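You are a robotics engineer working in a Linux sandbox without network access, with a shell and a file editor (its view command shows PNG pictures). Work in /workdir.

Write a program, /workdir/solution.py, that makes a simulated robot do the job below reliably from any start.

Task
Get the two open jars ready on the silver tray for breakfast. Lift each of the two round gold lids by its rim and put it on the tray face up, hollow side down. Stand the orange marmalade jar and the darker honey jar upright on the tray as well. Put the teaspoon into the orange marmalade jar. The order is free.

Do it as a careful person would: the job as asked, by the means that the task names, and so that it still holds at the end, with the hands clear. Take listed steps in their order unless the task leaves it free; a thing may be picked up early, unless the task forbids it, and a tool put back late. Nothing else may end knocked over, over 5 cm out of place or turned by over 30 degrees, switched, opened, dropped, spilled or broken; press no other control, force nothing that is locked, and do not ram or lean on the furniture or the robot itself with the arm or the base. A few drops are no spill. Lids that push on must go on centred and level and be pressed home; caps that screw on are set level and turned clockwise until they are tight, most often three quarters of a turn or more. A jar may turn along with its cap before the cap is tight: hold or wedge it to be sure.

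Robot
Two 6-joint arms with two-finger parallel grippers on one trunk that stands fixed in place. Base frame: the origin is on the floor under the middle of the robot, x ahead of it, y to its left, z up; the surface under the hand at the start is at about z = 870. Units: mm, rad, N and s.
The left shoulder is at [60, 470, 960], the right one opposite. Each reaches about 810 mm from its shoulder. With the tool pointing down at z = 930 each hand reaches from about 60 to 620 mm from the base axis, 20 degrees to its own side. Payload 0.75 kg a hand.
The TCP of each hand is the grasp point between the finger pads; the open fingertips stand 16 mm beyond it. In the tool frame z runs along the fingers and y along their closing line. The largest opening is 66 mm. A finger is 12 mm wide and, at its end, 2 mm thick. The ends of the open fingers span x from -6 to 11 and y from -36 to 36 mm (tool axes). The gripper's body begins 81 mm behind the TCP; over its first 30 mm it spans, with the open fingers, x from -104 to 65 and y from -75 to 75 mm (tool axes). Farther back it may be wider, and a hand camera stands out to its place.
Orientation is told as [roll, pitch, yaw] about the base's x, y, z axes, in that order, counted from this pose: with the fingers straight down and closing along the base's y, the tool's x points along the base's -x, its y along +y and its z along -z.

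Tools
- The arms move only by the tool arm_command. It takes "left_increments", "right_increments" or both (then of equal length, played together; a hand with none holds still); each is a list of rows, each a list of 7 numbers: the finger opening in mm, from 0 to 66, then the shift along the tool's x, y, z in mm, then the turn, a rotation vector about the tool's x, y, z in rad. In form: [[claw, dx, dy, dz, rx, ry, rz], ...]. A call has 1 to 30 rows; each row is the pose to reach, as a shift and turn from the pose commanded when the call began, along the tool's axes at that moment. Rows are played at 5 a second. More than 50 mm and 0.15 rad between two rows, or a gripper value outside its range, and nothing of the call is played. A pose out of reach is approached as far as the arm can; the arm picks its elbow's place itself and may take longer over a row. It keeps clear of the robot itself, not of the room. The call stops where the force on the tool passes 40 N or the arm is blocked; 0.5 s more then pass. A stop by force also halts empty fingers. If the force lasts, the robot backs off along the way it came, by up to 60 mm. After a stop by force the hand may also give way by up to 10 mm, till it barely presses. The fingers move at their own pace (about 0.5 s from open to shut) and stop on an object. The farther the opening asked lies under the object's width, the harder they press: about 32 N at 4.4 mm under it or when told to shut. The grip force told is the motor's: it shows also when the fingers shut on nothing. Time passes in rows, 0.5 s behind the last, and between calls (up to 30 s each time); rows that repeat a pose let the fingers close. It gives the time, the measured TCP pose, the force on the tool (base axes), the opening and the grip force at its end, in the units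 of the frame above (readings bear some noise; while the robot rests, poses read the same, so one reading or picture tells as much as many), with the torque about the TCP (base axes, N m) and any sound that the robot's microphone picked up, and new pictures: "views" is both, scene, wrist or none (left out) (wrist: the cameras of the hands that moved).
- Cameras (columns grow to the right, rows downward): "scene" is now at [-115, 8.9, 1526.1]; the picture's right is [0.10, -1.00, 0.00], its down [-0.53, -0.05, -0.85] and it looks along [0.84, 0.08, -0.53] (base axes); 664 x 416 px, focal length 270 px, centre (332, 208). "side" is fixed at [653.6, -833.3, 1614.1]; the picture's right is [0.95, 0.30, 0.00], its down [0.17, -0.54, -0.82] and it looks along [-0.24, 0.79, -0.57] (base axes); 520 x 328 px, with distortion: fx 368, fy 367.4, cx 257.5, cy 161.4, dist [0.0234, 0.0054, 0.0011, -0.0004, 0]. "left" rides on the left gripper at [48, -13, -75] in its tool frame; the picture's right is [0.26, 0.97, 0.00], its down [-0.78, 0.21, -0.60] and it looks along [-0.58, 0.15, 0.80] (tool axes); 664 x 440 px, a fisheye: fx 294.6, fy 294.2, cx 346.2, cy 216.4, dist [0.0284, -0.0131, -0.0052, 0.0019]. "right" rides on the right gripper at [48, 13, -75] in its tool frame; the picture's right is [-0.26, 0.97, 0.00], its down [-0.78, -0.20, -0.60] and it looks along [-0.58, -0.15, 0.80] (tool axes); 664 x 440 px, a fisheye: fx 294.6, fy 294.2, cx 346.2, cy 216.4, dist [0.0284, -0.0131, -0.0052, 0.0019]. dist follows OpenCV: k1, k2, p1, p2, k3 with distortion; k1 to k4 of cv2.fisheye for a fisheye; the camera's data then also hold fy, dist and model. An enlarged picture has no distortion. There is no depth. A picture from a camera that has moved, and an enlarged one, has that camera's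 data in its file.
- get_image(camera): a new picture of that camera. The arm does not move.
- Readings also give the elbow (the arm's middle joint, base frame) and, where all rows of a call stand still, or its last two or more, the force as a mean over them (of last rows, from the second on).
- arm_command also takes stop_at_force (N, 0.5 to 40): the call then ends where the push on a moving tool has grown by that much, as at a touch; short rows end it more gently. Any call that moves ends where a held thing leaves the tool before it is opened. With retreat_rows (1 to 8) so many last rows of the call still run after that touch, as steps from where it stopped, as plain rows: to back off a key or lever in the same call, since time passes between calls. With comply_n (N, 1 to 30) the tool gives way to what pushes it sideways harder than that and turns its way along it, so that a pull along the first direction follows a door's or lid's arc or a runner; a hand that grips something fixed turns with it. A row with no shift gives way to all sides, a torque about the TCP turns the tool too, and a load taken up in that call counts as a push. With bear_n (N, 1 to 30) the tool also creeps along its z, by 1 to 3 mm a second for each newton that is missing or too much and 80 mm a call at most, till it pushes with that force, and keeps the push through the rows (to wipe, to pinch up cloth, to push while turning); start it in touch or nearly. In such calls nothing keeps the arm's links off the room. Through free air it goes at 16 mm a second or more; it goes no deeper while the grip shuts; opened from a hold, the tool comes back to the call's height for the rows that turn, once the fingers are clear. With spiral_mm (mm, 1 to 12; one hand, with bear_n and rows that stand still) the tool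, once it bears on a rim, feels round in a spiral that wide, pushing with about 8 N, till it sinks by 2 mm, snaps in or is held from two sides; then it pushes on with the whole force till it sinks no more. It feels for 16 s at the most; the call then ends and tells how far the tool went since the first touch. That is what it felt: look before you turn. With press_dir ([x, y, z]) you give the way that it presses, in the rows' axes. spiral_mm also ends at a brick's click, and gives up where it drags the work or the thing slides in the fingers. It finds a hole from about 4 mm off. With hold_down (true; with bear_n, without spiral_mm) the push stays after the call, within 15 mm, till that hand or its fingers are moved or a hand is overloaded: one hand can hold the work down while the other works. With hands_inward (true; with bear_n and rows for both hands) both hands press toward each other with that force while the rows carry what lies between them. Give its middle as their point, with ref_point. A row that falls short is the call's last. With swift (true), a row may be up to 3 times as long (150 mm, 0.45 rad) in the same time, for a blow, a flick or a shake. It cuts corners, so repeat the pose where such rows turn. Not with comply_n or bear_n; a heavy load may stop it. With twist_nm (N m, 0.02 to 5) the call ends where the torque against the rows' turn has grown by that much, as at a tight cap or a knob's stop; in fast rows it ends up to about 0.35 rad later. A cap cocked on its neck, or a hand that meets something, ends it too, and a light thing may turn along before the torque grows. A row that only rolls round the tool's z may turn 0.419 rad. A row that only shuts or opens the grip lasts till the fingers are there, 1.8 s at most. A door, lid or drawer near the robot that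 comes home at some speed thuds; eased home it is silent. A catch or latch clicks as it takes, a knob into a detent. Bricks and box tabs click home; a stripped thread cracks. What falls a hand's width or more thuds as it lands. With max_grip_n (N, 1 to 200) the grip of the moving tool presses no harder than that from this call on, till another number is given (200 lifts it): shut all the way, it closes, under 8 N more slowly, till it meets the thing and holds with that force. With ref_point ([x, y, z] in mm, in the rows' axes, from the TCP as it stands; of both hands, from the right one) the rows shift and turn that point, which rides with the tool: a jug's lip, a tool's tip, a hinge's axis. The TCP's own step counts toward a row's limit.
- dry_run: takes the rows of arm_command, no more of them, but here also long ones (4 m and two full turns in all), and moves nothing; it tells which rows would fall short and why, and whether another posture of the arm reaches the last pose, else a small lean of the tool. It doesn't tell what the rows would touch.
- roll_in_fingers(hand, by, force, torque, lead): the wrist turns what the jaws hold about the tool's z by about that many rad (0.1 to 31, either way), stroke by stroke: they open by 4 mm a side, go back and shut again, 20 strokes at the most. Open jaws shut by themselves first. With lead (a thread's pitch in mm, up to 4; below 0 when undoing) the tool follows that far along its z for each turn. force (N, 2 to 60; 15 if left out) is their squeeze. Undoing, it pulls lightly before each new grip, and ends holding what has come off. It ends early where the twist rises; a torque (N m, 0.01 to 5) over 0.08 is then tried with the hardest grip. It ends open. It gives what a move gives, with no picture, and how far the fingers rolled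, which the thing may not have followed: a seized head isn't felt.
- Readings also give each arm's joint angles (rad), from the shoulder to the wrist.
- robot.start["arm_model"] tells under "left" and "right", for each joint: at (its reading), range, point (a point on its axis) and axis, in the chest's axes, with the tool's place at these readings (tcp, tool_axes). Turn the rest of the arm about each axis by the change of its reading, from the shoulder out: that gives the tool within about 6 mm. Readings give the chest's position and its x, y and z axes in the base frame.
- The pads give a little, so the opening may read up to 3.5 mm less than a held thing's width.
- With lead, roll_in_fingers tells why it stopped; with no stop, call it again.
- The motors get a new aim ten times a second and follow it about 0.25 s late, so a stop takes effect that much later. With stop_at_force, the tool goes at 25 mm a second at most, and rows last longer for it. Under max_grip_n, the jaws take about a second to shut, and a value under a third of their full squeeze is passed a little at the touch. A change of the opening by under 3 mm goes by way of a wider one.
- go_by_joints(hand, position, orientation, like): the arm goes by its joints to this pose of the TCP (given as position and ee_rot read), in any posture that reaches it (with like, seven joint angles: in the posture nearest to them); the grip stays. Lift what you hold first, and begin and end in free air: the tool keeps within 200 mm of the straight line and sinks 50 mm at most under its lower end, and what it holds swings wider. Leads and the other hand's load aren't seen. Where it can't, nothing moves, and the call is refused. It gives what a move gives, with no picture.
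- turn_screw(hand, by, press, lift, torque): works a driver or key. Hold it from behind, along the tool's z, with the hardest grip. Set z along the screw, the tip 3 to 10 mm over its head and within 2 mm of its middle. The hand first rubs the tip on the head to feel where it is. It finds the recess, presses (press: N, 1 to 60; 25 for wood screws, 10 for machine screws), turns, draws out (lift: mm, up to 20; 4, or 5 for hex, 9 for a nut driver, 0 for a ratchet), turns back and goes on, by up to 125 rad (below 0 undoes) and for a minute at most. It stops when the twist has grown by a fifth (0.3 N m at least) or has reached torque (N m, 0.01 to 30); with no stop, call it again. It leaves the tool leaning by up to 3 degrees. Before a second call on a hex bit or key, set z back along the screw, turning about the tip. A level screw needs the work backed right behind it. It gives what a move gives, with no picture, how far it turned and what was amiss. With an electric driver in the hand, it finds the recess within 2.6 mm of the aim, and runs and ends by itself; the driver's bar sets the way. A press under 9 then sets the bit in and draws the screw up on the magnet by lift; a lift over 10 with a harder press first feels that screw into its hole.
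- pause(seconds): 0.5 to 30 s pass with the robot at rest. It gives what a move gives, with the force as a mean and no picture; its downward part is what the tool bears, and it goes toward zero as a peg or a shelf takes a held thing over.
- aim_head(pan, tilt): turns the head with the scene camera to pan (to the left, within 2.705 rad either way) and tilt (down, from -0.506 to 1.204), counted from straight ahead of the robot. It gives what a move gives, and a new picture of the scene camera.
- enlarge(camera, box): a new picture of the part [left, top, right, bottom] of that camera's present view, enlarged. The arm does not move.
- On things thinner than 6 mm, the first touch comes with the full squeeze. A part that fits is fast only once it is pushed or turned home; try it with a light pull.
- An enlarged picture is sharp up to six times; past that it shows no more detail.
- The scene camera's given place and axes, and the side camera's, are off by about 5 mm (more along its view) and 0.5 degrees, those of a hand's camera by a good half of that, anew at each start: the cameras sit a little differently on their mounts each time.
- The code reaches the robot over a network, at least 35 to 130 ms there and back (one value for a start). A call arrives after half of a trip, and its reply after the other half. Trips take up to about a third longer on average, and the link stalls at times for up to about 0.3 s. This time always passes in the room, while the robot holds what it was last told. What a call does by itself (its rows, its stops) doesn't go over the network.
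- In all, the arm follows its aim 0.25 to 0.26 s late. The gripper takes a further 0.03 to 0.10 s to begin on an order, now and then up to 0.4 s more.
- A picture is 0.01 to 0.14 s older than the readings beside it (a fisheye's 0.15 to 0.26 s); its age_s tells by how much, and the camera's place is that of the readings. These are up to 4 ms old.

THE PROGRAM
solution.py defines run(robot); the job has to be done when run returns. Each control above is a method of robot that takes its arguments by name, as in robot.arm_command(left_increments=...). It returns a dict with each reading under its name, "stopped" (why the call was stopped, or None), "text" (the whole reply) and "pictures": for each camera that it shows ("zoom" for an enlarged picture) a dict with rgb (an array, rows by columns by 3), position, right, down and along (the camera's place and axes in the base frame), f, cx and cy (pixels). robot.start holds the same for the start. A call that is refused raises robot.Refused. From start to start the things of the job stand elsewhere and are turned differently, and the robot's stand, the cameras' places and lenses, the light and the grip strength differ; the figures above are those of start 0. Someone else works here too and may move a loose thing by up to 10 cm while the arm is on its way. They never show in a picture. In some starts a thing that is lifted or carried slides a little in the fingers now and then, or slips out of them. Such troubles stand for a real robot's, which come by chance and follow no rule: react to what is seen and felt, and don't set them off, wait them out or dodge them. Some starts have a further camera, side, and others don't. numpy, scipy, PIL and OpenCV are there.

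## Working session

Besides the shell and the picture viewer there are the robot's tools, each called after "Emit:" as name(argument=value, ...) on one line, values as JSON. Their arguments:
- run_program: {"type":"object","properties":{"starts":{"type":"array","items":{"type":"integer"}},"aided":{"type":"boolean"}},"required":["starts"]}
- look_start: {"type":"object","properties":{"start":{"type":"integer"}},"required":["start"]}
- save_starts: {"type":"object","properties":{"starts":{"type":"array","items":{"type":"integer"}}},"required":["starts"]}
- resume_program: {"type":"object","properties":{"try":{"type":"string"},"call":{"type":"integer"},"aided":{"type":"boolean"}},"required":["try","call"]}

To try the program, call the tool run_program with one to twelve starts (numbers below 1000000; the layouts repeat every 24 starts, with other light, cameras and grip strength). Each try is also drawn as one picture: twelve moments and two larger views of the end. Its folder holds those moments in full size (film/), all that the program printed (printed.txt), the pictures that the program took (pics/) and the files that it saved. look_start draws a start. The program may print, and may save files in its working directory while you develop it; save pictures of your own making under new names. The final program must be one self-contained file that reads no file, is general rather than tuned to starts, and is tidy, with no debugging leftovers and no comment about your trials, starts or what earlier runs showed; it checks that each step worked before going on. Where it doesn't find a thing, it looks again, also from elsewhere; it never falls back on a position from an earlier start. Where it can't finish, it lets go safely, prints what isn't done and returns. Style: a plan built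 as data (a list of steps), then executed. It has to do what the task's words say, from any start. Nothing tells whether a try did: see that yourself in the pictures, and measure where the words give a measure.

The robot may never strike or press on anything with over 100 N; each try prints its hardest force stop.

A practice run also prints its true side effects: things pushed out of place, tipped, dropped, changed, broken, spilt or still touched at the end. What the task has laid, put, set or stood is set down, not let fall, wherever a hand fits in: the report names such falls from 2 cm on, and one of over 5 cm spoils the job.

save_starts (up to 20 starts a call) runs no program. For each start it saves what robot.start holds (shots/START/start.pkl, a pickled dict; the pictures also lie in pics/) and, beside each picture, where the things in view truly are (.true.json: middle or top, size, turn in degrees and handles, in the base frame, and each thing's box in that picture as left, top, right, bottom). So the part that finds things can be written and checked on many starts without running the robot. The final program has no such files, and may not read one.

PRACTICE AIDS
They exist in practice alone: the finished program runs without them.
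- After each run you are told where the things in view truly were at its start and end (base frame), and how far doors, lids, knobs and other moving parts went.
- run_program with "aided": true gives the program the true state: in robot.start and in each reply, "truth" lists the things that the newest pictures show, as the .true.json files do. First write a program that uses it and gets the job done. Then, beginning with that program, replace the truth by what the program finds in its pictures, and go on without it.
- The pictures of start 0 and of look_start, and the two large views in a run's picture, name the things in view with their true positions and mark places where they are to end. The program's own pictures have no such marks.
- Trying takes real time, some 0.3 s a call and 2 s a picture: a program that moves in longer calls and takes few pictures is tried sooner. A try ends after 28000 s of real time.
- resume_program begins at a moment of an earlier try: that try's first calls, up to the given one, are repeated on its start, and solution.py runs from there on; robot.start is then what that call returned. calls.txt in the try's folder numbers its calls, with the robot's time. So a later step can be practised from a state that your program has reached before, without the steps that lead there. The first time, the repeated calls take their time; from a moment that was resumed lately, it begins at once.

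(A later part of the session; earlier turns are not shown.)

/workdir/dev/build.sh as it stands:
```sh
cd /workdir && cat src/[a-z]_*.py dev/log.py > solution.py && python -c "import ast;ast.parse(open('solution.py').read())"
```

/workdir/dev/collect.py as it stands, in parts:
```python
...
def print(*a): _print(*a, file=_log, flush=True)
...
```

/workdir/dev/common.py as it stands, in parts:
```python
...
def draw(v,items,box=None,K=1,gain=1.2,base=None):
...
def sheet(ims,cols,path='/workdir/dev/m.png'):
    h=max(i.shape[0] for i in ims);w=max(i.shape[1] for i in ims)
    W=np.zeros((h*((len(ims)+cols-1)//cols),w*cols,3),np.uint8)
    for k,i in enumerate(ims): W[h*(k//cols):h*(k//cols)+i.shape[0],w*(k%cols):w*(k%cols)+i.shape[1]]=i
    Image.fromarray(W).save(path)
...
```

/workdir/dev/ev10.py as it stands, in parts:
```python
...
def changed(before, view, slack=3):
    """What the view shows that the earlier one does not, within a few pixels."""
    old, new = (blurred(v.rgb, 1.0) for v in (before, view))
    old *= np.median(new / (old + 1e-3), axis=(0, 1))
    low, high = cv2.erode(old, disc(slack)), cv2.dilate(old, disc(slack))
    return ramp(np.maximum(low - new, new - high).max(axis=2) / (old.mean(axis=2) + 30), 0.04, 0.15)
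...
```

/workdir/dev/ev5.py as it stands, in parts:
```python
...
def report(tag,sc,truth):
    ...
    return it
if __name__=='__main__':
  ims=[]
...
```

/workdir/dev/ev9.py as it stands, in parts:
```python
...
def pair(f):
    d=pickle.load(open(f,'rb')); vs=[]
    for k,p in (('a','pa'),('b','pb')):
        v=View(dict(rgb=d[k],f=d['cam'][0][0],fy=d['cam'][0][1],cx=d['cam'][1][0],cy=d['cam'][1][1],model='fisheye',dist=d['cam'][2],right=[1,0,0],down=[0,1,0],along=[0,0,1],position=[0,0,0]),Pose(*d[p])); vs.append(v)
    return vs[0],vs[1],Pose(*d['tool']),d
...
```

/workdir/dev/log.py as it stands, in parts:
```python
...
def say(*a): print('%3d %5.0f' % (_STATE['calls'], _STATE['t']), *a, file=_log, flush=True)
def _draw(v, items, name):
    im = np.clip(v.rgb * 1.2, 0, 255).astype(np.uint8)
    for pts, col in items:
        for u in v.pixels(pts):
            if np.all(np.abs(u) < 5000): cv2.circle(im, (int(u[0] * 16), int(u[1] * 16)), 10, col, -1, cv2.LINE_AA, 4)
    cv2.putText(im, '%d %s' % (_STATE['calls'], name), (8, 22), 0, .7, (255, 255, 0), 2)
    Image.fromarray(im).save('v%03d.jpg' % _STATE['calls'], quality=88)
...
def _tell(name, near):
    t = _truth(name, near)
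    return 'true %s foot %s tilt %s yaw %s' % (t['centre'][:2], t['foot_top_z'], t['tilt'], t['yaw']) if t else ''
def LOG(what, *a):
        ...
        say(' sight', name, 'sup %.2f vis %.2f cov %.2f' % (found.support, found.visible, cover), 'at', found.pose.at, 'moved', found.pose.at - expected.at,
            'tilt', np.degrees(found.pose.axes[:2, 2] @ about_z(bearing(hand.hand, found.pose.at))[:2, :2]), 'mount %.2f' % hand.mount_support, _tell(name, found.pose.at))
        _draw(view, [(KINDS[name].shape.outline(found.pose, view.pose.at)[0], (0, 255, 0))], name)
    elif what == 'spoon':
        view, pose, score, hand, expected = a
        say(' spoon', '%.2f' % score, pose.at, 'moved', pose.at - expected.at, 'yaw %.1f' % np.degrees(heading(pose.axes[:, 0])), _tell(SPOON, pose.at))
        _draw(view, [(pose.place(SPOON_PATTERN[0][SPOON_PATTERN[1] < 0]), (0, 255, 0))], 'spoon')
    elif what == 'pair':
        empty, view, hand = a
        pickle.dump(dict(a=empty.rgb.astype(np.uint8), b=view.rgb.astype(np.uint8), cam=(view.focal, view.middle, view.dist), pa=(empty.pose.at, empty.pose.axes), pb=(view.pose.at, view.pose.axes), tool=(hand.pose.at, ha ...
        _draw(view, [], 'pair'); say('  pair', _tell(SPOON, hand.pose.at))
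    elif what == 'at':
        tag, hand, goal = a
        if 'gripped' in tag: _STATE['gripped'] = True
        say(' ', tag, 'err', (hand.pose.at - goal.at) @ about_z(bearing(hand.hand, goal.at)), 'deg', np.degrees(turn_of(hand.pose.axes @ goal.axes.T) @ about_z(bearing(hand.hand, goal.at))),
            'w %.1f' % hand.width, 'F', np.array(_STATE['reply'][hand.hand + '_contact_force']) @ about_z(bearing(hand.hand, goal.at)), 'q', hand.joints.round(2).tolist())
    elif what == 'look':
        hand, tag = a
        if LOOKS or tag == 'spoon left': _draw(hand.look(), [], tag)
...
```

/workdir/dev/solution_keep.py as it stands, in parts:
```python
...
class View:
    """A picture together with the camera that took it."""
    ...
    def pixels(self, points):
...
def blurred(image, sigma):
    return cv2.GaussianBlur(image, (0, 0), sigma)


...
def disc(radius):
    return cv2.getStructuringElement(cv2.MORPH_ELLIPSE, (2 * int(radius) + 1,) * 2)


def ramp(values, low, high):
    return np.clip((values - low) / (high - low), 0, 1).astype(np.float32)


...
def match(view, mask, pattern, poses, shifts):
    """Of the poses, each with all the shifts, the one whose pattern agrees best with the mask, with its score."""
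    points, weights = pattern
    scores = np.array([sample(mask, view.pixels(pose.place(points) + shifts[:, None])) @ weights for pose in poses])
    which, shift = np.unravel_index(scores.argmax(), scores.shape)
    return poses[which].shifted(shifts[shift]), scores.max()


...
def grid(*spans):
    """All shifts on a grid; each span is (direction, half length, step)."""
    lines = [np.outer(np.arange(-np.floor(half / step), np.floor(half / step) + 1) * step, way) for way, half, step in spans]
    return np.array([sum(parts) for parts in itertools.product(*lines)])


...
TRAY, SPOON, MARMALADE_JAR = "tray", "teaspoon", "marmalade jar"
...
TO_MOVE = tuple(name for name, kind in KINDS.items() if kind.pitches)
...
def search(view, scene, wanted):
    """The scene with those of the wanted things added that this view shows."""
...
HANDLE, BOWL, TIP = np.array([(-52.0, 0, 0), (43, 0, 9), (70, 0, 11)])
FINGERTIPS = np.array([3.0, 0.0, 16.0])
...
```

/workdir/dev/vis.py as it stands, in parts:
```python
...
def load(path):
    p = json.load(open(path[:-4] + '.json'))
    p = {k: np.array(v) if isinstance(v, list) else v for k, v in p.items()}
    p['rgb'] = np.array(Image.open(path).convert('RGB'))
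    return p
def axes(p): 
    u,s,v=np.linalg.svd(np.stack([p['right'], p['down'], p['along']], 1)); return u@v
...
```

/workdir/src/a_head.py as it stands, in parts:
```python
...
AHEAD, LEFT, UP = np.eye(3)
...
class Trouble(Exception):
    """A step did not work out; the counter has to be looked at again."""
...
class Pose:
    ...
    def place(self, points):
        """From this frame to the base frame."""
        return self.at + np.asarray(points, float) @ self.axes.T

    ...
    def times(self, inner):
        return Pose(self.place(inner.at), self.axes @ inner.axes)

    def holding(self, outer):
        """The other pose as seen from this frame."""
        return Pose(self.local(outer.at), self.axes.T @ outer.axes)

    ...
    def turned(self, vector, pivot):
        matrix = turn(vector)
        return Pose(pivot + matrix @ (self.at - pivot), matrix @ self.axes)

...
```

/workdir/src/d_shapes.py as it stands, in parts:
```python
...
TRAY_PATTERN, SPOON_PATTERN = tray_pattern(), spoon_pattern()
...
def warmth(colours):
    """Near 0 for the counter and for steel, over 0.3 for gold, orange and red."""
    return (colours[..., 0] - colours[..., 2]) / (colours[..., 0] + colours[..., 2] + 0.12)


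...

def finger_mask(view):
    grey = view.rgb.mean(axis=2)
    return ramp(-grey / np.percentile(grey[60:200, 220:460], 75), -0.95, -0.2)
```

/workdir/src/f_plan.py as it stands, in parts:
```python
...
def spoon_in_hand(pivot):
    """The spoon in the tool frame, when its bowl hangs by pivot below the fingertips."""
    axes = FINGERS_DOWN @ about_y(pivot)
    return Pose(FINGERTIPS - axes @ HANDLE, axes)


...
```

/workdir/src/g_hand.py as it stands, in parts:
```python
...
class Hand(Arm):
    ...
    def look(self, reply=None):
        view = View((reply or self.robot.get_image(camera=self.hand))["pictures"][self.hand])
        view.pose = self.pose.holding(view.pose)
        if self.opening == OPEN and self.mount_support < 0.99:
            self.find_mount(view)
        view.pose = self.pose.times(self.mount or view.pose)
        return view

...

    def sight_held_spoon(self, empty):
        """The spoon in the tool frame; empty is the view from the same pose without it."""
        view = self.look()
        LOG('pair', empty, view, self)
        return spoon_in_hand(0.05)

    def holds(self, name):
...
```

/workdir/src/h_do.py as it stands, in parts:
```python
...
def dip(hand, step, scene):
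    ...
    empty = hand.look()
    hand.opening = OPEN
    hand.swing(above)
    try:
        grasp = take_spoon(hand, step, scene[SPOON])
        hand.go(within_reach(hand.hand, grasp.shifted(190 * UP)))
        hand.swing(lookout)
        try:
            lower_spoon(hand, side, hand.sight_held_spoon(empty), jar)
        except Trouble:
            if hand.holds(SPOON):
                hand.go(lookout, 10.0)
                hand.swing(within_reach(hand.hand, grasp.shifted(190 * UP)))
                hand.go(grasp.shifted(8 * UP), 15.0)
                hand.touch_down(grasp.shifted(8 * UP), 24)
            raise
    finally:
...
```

View /workdir/dev/m.png

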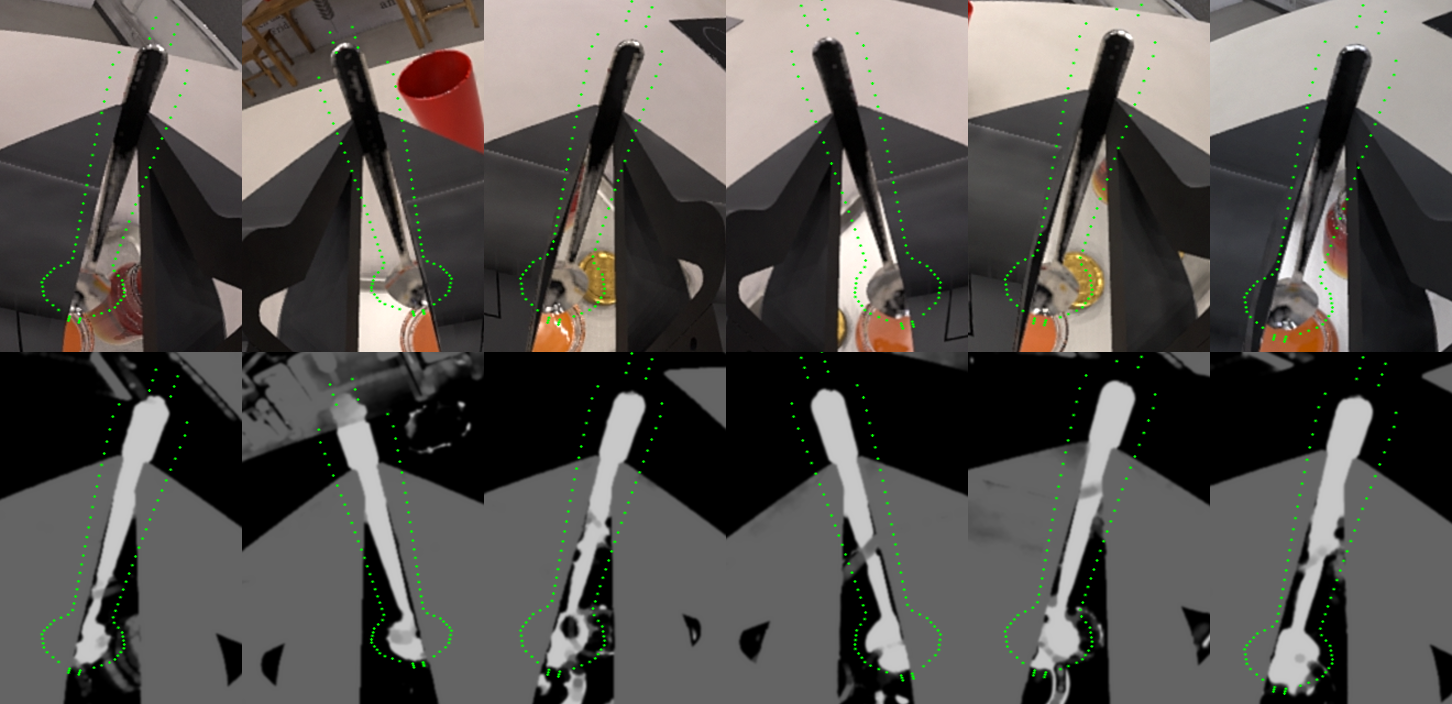

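```bash
cd /workdir && python - <<'EOF'
def sub(path, a, b):
    s=open(path).read(); assert s.count(a)==1,(path,a,s.count(a)); open(path,'w').write(s.replace(a,b))
sub('src/d_shapes.py','''def finger_mask(view):''','''def changed(before, after):
    """What the later view shows that the earlier one does not, give or take a few pixels."""
    old, new = blurred(before.rgb, 1.0), blurred(after.rgb, 1.0)
    old *= np.median((new + 1) / (old + 1), axis=(0, 1))
    excess = np.maximum(cv2.erode(old, disc(3)) - new, new - cv2.dilate(old, disc(3))).max(axis=2)
    return cv2.morphologyEx(ramp(excess / (old.mean(axis=2) + 30), 0.04, 0.15), cv2.MORPH_CLOSE, disc(4))


def finger_mask(view):''')
sub('src/g_hand.py','''    def sight_held_spoon(self, empty):
        """The spoon in the tool frame; empty is the view from the same pose without it."""
        view = self.look()
        LOG('pair', empty, view, self)
        return spoon_in_hand(0.05)
''','''    def sight_held_spoon(self, empty, expected_pivot):
        """The spoon in the tool frame; empty is the view from the same pose without it."""
        view = self.look()
        fingers = ramp(finger_mask(empty), 0.6, 0.8) * ramp(-warmth(empty.rgb / 255), -0.25, -0.15)
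        mask = blurred((2 * changed(empty, view) - 1) * (1 - cv2.dilate(fingers, disc(2))), 1.0)
        found = []
        for droop in np.radians(np.arange(-12, 30, 1.5)):
            held = spoon_in_hand(expected_pivot + droop)
            poses = [self.pose.times(held.turned(angle * UP, FINGERTIPS)) for angle in np.arange(-0.06, 0.07, 0.03)]
            shifts = grid((poses[2].axes[:, 0], 15, 3), (self.pose.axes[:, 1], 2, 1))
            pose, score = match(view, mask, SPOON_PATTERN, poses, shifts)
            found.append((score - 0.15 * abs(droop), self.pose.holding(pose)))
        score, held = max(found, key=lambda pair: pair[0])
        LOG('pair', empty, view, self, held, score)
        if score < 0.6:
            raise Trouble(f"the {self.hand} hand does not see how it holds the teaspoon")
        return held
''')
sub('src/h_do.py','hand.sight_held_spoon(empty)','hand.sight_held_spoon(empty, step.pitch)')
sub('dev/log.py','''        empty, view, hand = a
''','''        empty, view, hand, held, score = a
''')
sub('dev/log.py','''_draw(view, [], 'pair'); say('  pair', _tell(SPOON, hand.pose.at))''','''_draw(view, [(hand.pose.times(held).place(SPOON_PATTERN[0][SPOON_PATTERN[1] < 0]), (0, 255, 0))], 'pair'); say('  pair %.2f tilt %.0f' % (score, np.degrees(np.arcsin(-hand.pose.times(held).axes[2, 0]))), held.place(HANDLE), _tell(SPOON, hand.pose.at))''')
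EOF
cat > dev/ev11.py <<'EOF'
exec(open('/workdir/dev/ev5.py').read().split("if __name__")[0])
def mosaic(f):
    d=pickle.load(open(f[:-3]+'pkl','rb'))
    v=View(dict(rgb=np.array(Image.open(f)),f=d['f'][0],cx=d['c'][0],cy=d['c'][1],right=[1,0,0],down=[0,1,0],along=[0,0,1],position=[0,0,0]),Pose(d['at'],d['axes']))
    return v,list(d['truth'].values())
def mosaics(pat='runs/02*/h*.png'):
    last=None
    for f in sorted(glob.glob(pat)):
        v,T=mosaic(f); key=(f.split('/')[1],str([np.round(np.array(t['centre'])/5) for t in T]))
        if key!=last: yield f,v,T
        last=key
if __name__=='__main__':
  for f,v,T in mosaics():
    t0=time.time(); sc=search(v,{},(*TO_MOVE,SPOON)); report(f[5:-4].replace('_start',':')+' %.1fs'%(time.time()-t0),sc,T)
EOF
python dev/ev11.py
```

```text
020:0/h005 3.0s tra  -4   2 -0.9 | mar   6   2 | hon   6   1 | fir   4   2 | sec   5   3 | tea   1   1  1.3 cup [857. 151.] 0.98 /0.65 0.68 /0.76 0.49 /0.88 0.95 /1.00 0.93 /1.00 0.47 0.67
020:0/h046 2.9s tra  -4   2 -0.5 | mar   7   2 | hon   6   1 | fir   4   2 | sec   5   3 | tea MISSING cup [857. 151.] 0.98 /0.65 0.68 /0.72 0.61 /0.90 0.96 /1.00 0.94 /1.00 0.48 0.0
021:1/h007 3.0s tra   6  -8  0.5 | mar  10  -5 | hon   5  -5 | fir   5  -4 | sec   7  -5 | tea -54 -20 147.4 cup [861.  56.] 0.98 /0.66 0.6 /0.78 0.58 /1.00 0.98 /1.00 0.96 /1.00 0.46 0.38
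021:1/h037 3.0s tra   6  -8  0.5 | mar  10  -5 | hon   5  -5 | fir  11  -6 | sec   7  -5 | tea -54 -20 147.4 cup [861.  55.] 0.98 /0.65 0.61 /0.78 0.58 /1.00 0.95 /1.00 0.95 /1.00 0.46 0.38
021:1/h065 2.8s tra   6  -8  0.5 | mar  13  -5 | hon   5  -5 | fir  11  -5 | sec   7  -5 | tea -54 -22 147.4 cup [861.  56.] 0.98 /0.65 0.61 /0.75 0.59 /1.00 0.96 /1.00 0.95 /1.00 0.46 0.38
021:1/h094 3.3s tra   6  -8  0.5 | mar  13  -5 | hon   5  -5 | fir  11  -5 | sec  11  -6 | tea -54 -25 147.4 cup [861.  56.] 0.98 /0.66 0.62 /0.75 0.59 /1.00 0.97 /1.00 0.96 /1.00 0.46 0.38
021:1/h121 2.6s tra   6  -8  0.5 | mar  13  -5 | hon  12  -6 | fir  10  -5 | sec  11  -6 | tea -54 -22 147.4 cup [861.  56.] 0.98 /0.66 0.61 /0.79 0.62 /0.92 0.97 /1.00 0.96 /1.00 0.45 0.38
021:2/h007 2.9s tra   0  -5 -0.5 | mar   9  -4 | hon   1  -5 | fir   2  -4 | sec   7  -3 | tea -45  26 -165.4 cup [856. -53.] 0.98 /0.68 0.57 /0.75 0.52 /0.91 0.97 /1.00 0.9 /1.00 0.6 0.36
021:2/h036 2.8s tra   2  -5  0.0 | mar   9  -4 | hon   7  -5 | fir   2  -4 | sec   7  -3 | tea -45  26 -165.4 cup [856. -53.] 0.98 /0.73 0.57 /0.78 0.55 /0.79 0.97 /1.00 0.9 /1.00 0.56 0.36
021:2/h064 3.0s tra   2  -5  0.0 | mar   9  -4 | hon   7  -5 | fir   8  -5 | sec   7  -3 | tea -45  29 -165.4 cup [856. -53.] 0.98 /0.70 0.57 /0.76 0.54 /0.80 0.93 /1.00 0.9 /1.00 0.56 0.36
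021:2/h092 2.8s tra   2  -5  0.0 | mar   9  -4 | hon   7  -5 | fir   8  -4 | sec   8  -5 | tea -45  29 -165.4 cup [856. -53.] 0.98 /0.71 0.57 /0.77 0.54 /0.80 0.95 /1.00 0.93 /1.00 0.56 0.35
021:3/h007 3.3s tra  -6   3 -0.5 | mar  -4   4 | hon   0   4 | fir   0   1 | sec  -4   2 | tea  -4   0 -1.0 cup [ 891. -254.] 0.97 /0.56 0.96 /0.79 0.45 /0.95 0.98 /1.00 0.95 /1.00 0.43 0.62
021:3/h035 2.8s tra  -6   3 -0.5 | mar  -4   4 | hon   0   4 | fir   0   1 | sec   1   2 | tea  -4   0 -1.0 cup [ 891. -254.] 0.97 /0.56 0.96 /0.79 0.45 /0.95 0.98 /1.00 0.97 /1.00 0.43 0.63
021:3/h066 3.3s tra  -6   3 -0.5 | mar  -4   4 | hon   0   4 | fir   3   0 | sec   0   2 | tea  -4   0 -1.0 cup [ 890. -254.] 0.97 /0.57 0.96 /0.78 0.46 /0.95 0.98 /1.00 0.97 /1.00 0.43 0.63
021:3/h097 3.0s tra  -6   3 -0.5 | mar  -4   4 | hon   5   0 | fir   3   0 | sec   0   2 | tea  -4   0 -1.0 cup [ 891. -254.] 0.97 /0.56 0.96 /0.79 0.38 /0.87 0.98 /1.00 0.97 /1.00 0.42 0.63
021:3/h158 2.8s tra  -6   3 -0.5 | mar  -3   3 | hon   5   0 | fir   3   0 | sec   0   2 | tea  -4   0 -1.0 cup [ 891. -254.] 0.97 /0.57 0.89 /0.75 0.38 /0.87 0.98 /1.00 0.97 /1.00 0.41 0.63
021:3/h185 2.9s tra  -6   3 -0.5 | mar   4   1 | hon   5   0 | fir   3   0 | sec   0   2 | tea  -4   0 -1.0 cup [ 890. -254.] 0.97 /0.57 0.74 /0.70 0.38 /0.87 0.98 /1.00 0.97 /1.00 0.42 0.63
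021:3/h223 2.8s tra  -6   3 -0.5 | mar   4   2 | hon   5   0 | fir   3   0 | sec   0   2 | tea MISSING cup [ 891. -254.] 0.97 /0.56 0.79 /0.67 0.51 /0.87 0.98 /1.00 0.97 /1.00 0.42 0.0
021:4/h007 3.0s tra  -8  -6  0.0 | mar  -2  -4 | hon -11   4 | fir  -6   3 | sec   0  -1 | tea  -2   0  1.3 cup [841. -16.] 0.97 /0.63 0.57 /0.76 0.75 /0.97 0.95 /1.00 0.9 /1.00 0.44 0.72
021:4/h037 3.0s tra  -8  -6 -0.5 | mar  -2  -4 | hon -11   4 | fir  -6   3 | sec   0   0 | tea   0   0  1.3 cup [841. -16.] 0.98 /0.64 0.6 /0.77 0.75 /0.97 0.94 /1.00 0.89 /1.00 0.45 0.73
021:4/h065 3.0s tra  -8  -6  0.0 | mar  -2  -4 | hon  -2   0 | fir  -6   3 | sec   0   0 | tea   0   0  1.3 cup [841. -16.] 0.98 /0.63 0.6 /0.77 0.65 /0.83 0.94 /1.00 0.89 /1.00 0.44 0.73
021:4/h093 2.9s tra  -8  -4  0.0 | mar  -2  -4 | hon  -2   0 | fir  -1   0 | sec   0   0 | tea   0   0  1.3 cup [841. -16.] 0.98 /0.64 0.6 /0.75 0.65 /0.82 0.91 /1.00 0.89 /1.00 0.45 0.72
021:4/h149 2.9s tra  -8  -4  0.0 | mar   0   0 | hon  -2   0 | fir  -1   0 | sec   0   0 | tea   0   0  1.3 cup [841. -16.] 0.98 /0.61 0.61 /0.76 0.63 /0.88 0.9 /1.00 0.88 /1.00 0.45 0.73
021:4/h182 3.0s tra  -8  -6  0.0 | mar   0   0 | hon  -2   0 | fir  -1   0 | sec   0   0 | tea  -3  -2  3.0 cup [841. -16.] 0.98 /0.63 0.61 /0.76 0.62 /0.86 0.91 /1.00 0.88 /1.00 0.44 0.72
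021:4/h221 2.7s tra  -8  -4  0.0 | mar   0   0 | hon  -2   0 | fir  -1   0 | sec   0   0 | tea 364 -735 -59.8 cup [841. -16.] 0.98 /0.61 0.59 /0.73 0.63 /0.86 0.91 /1.00 0.88 /1.00 0.46 0.34
021:5/h007 2.5s tra  -4  -3  0.0 | mar   0  -2 | hon   4   1 | fir   4   0 | sec   2  -1 | tea   5   1  1.4 cup [850.  -8.] 0.96 /0.60 0.66 /0.81 0.66 /0.99 0.98 /1.00 0.94 /1.00 0.49 0.68
021:5/h034 2.8s tra  -4  -1 -0.5 | mar   8   0 | hon   4   1 | fir   4   0 | sec   2  -1 | tea -56 -50 47.7 cup [851.  -8.] 0.97 /0.60 0.66 /0.68 0.66 /0.99 0.98 /1.00 0.95 /1.00 0.48 0.39
021:5/h062 3.1s tra  -2  -3  0.5 | mar   7   0 | hon   8   0 | fir   4   0 | sec   2  -1 | tea -56 -50 47.7 cup [851.  -8.] 0.97 /0.59 0.66 /0.67 0.56 /0.87 0.98 /1.00 0.95 /1.00 0.47 0.39
021:5/h089 3.1s tra  -2  -3  0.9 | mar   7   0 | hon   8   0 | fir   7   0 | sec   2  -1 | tea -56 -50 47.7 cup [851.  -8.] 0.97 /0.59 0.66 /0.68 0.56 /0.86 0.97 /1.00 0.94 /1.00 0.47 0.39
021:5/h120 3.0s tra  -2  -3  0.9 | mar   7   0 | hon   8   0 | fir   7   0 | sec   6   0 | tea -56 -50 47.7 cup [851.  -8.] 0.97 /0.60 0.67 /0.68 0.57 /0.86 0.97 /1.00 0.91 /1.00 0.46 0.38
021:5/h161 3.0s tra  -2  -3  0.9 | mar   8   0 | hon   8   0 | fir   7   0 | sec   6   0 | tea MISSING cup [851.  -8.] 0.97 /0.60 0.72 /0.69 0.6 /0.84 0.97 /1.00 0.91 /1.00 0.47 0.27
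021:6/h007 3.1s tra  -6   7 -1.0 | mar  -3   5 | hon  -2   9 | fir   0   7 | sec  -2   4 | tea  -1   4  2.3 cup [843. -63.] 0.97 /0.58 0.82 /0.76 0.58 /0.98 0.96 /1.00 0.95 /1.00 0.46 0.7
021:6/h035 3.1s tra  -6   5 -0.5 | mar  -3   5 | hon   1   6 | fir   0   7 | sec  -2   4 | tea  -1   4  2.3 cup [843. -64.] 0.97 /0.58 0.82 /0.77 0.63 /0.81 0.96 /1.00 0.95 /1.00 0.44 0.7
021:6/h063 3.9s tra  -4   5 -1.0 | mar   3   5 | hon   1   6 | fir   0   7 | sec  -2   4 | tea  -1   4  2.3 cup [843. -63.] 0.97 /0.57 0.73 /0.78 0.63 /0.83 0.96 /1.00 0.96 /1.00 0.44 0.7
021:6/h091 3.2s tra  -4   5 -0.5 | mar   3   5 | hon   1   6 | fir   2   5 | sec  -2   4 | tea  -1   4  2.3 cup [843. -63.] 0.97 /0.58 0.74 /0.76 0.65 /0.82 0.97 /1.00 0.96 /1.00 0.44 0.7
021:6/h121 2.9s tra  -4   5 -0.5 | mar   3   5 | hon   1   6 | fir   0   4 | sec   2   5 | tea  -1   4  2.3 cup [844. -56.] 0.97 /0.57 0.72 /0.77 0.64 /0.81 0.99 /1.00 0.97 /1.00 0.44 0.7
021:6/h149 3.0s tra  -6   5 -0.5 | mar   3   5 | hon   1   6 | fir   2   5 | sec   1   5 | tea  -1   4  2.3 cup [843. -63.] 0.97 /0.58 0.74 /0.78 0.64 /0.83 0.96 /1.00 0.96 /1.00 0.44 0.7
021:6/h188 2.9s tra  -4   5 -1.0 | mar   2   5 | hon   1   6 | fir   2   5 | sec   1   5 | tea MISSING cup [844. -56.] 0.97 /0.57 0.74 /0.73 0.67 /0.79 0.97 /1.00 0.96 /1.00 0.44 0.02
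021:7/h007 2.9s tra   4   2  0.0 | mar  14   7 | hon  19   1 | fir  12   0 | sec   7   4 | tea   7   2 -2.4 cup [871.   7.] 0.98 /0.73 0.55 /0.73 0.61 /0.97 0.98 /1.00 0.96 /1.00 0.51 0.76
021:7/h037 2.9s tra   4   2  0.7 | mar  14   7 | hon  19   1 | fir  16   1 | sec   7   4 | tea   7   2 -2.4 cup [871.   7.] 0.98 /0.74 0.56 /0.74 0.62 /0.98 0.97 /1.00 0.95 /1.00 0.51 0.75
021:7/h067 2.8s tra   4   2  0.7 | mar  19   3 | hon  19   1 | fir  16   1 | sec   7   4 | tea   7   2 -2.4 cup [871.   7.] 0.99 /0.74 0.61 /0.68 0.62 /0.98 0.96 /1.00 0.95 /1.00 0.5 0.75
021:7/h095 2.9s tra   4   2  0.7 | mar  19   3 | hon  19   1 | fir  16   1 | sec  13   4 | tea   7   2 -2.4 cup [871.   7.] 0.99 /0.74 0.61 /0.62 0.62 /0.97 0.96 /1.00 0.94 /1.00 0.5 0.75
021:7/h125 3.0s tra   4   2  0.5 | mar  18   3 | hon  20   1 | fir  16   1 | sec  13   4 | tea   7   2 -2.4 cup [871.   7.] 0.98 /0.73 0.61 /0.68 0.51 /0.78 0.96 /1.00 0.94 /1.00 0.48 0.75
021:7/h165 2.9s tra   4   2  0.5 | mar -10   4 | hon  20   1 | fir  16   1 | sec  13   4 | tea 172 -28 56.2 cup [871.   7.] 0.98 /0.73 0.6 /0.58 0.62 /0.75 0.96 /1.00 0.94 /1.00 0.48 0.39
021:8/h007 2.8s tra  -2  15  0.5 | mar   5  18 | hon  -4  11 | fir   0  16 | sec  -3  11 | tea  -3  13  1.6 cup [853. 258.] 0.98 /0.71 0.67 /0.80 0.61 /0.99 0.98 /1.00 0.96 /1.00 0.45 0.75
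021:8/h018 2.9s tra  -2  15  0.0 | mar   5  18 | hon  -4  11 | fir   0  16 | sec  -3  11 | tea  -3  13  1.6 cup [853. 258.] 0.98 /0.71 0.67 /0.80 0.6 /0.99 0.98 /1.00 0.96 /1.00 0.46 0.74
```

```bash
cd /workdir && cat > dev/ev12.py <<'EOF'
exec(open('/workdir/dev/ev11.py').read().split("if __name__")[0])
ims=[]
for f in ['021_start1/h007','021_start2/h007','021_start5/h007','021_start5/h034','021_start3/h223','021_start4/h221','021_start7/h165','021_start5/h161']:
    v,T=mosaic('runs/%s.png'%f); t=[t for t in T if t['name']=='teaspoon'][0]
    u=v.pixels(np.array(t['centre'])); print(f,t['centre'],t['yaw'],t['tilt'])
    ims.append(draw(v,[],(u[0]-90,u[1]-75,180,150),2.2))
sheet(ims,4)
EOF
python dev/ev12.py
```

```text
Traceback (most recent call last):
  File "/workdir/dev/ev12.py", line 1, in <module>
    exec(open('/workdir/dev/ev11.py').read().split("if __name__")[0])
    ~~~~^^^^^^^^^^^^^^^^^^^^^^^^^^^^^^^^^^^^^^^^^^^^^^^^^^^^^^^^^^^^^
  File "<string>", line 1
    exec(open('/workdir/dev/ev5.py').read().split("
                                                  ^
SyntaxError: unterminated string literal (detected at line 1)
```

View /workdir/dev/m.png

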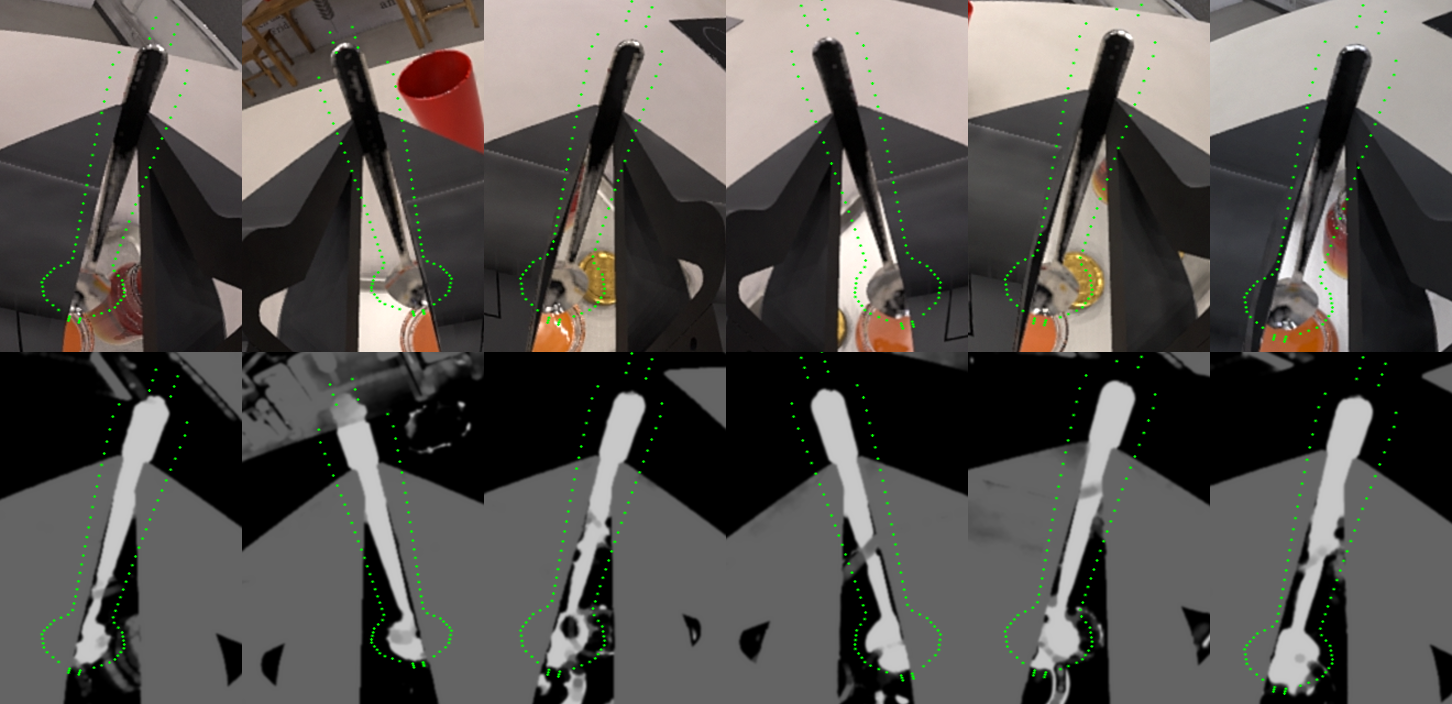

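```bash
cd /workdir && sed -i "1s/.*/__name__='x'; exec(open('\/workdir\/dev\/ev11.py').read())/" dev/ev12.py && python dev/ev12.py
```

```text
021_start1/h007 [325.0, 20.0, 877.0] -54.0 0
021_start2/h007 [316.0, 86.0, 877.0] 72.0 0
021_start5/h007 [327.0, -49.0, 877.0] 44.0 0
021_start5/h034 [327.0, -49.0, 877.0] 44.0 0
021_start3/h223 [638.0, -263.0, 945.0] -164.0 74
021_start4/h221 [505.0, -75.0, 944.0] 155.0 72
021_start7/h165 [583.0, -46.0, 943.0] 111.0 71
021_start5/h161 [559.0, -5.0, 943.0] -100.0 73
```

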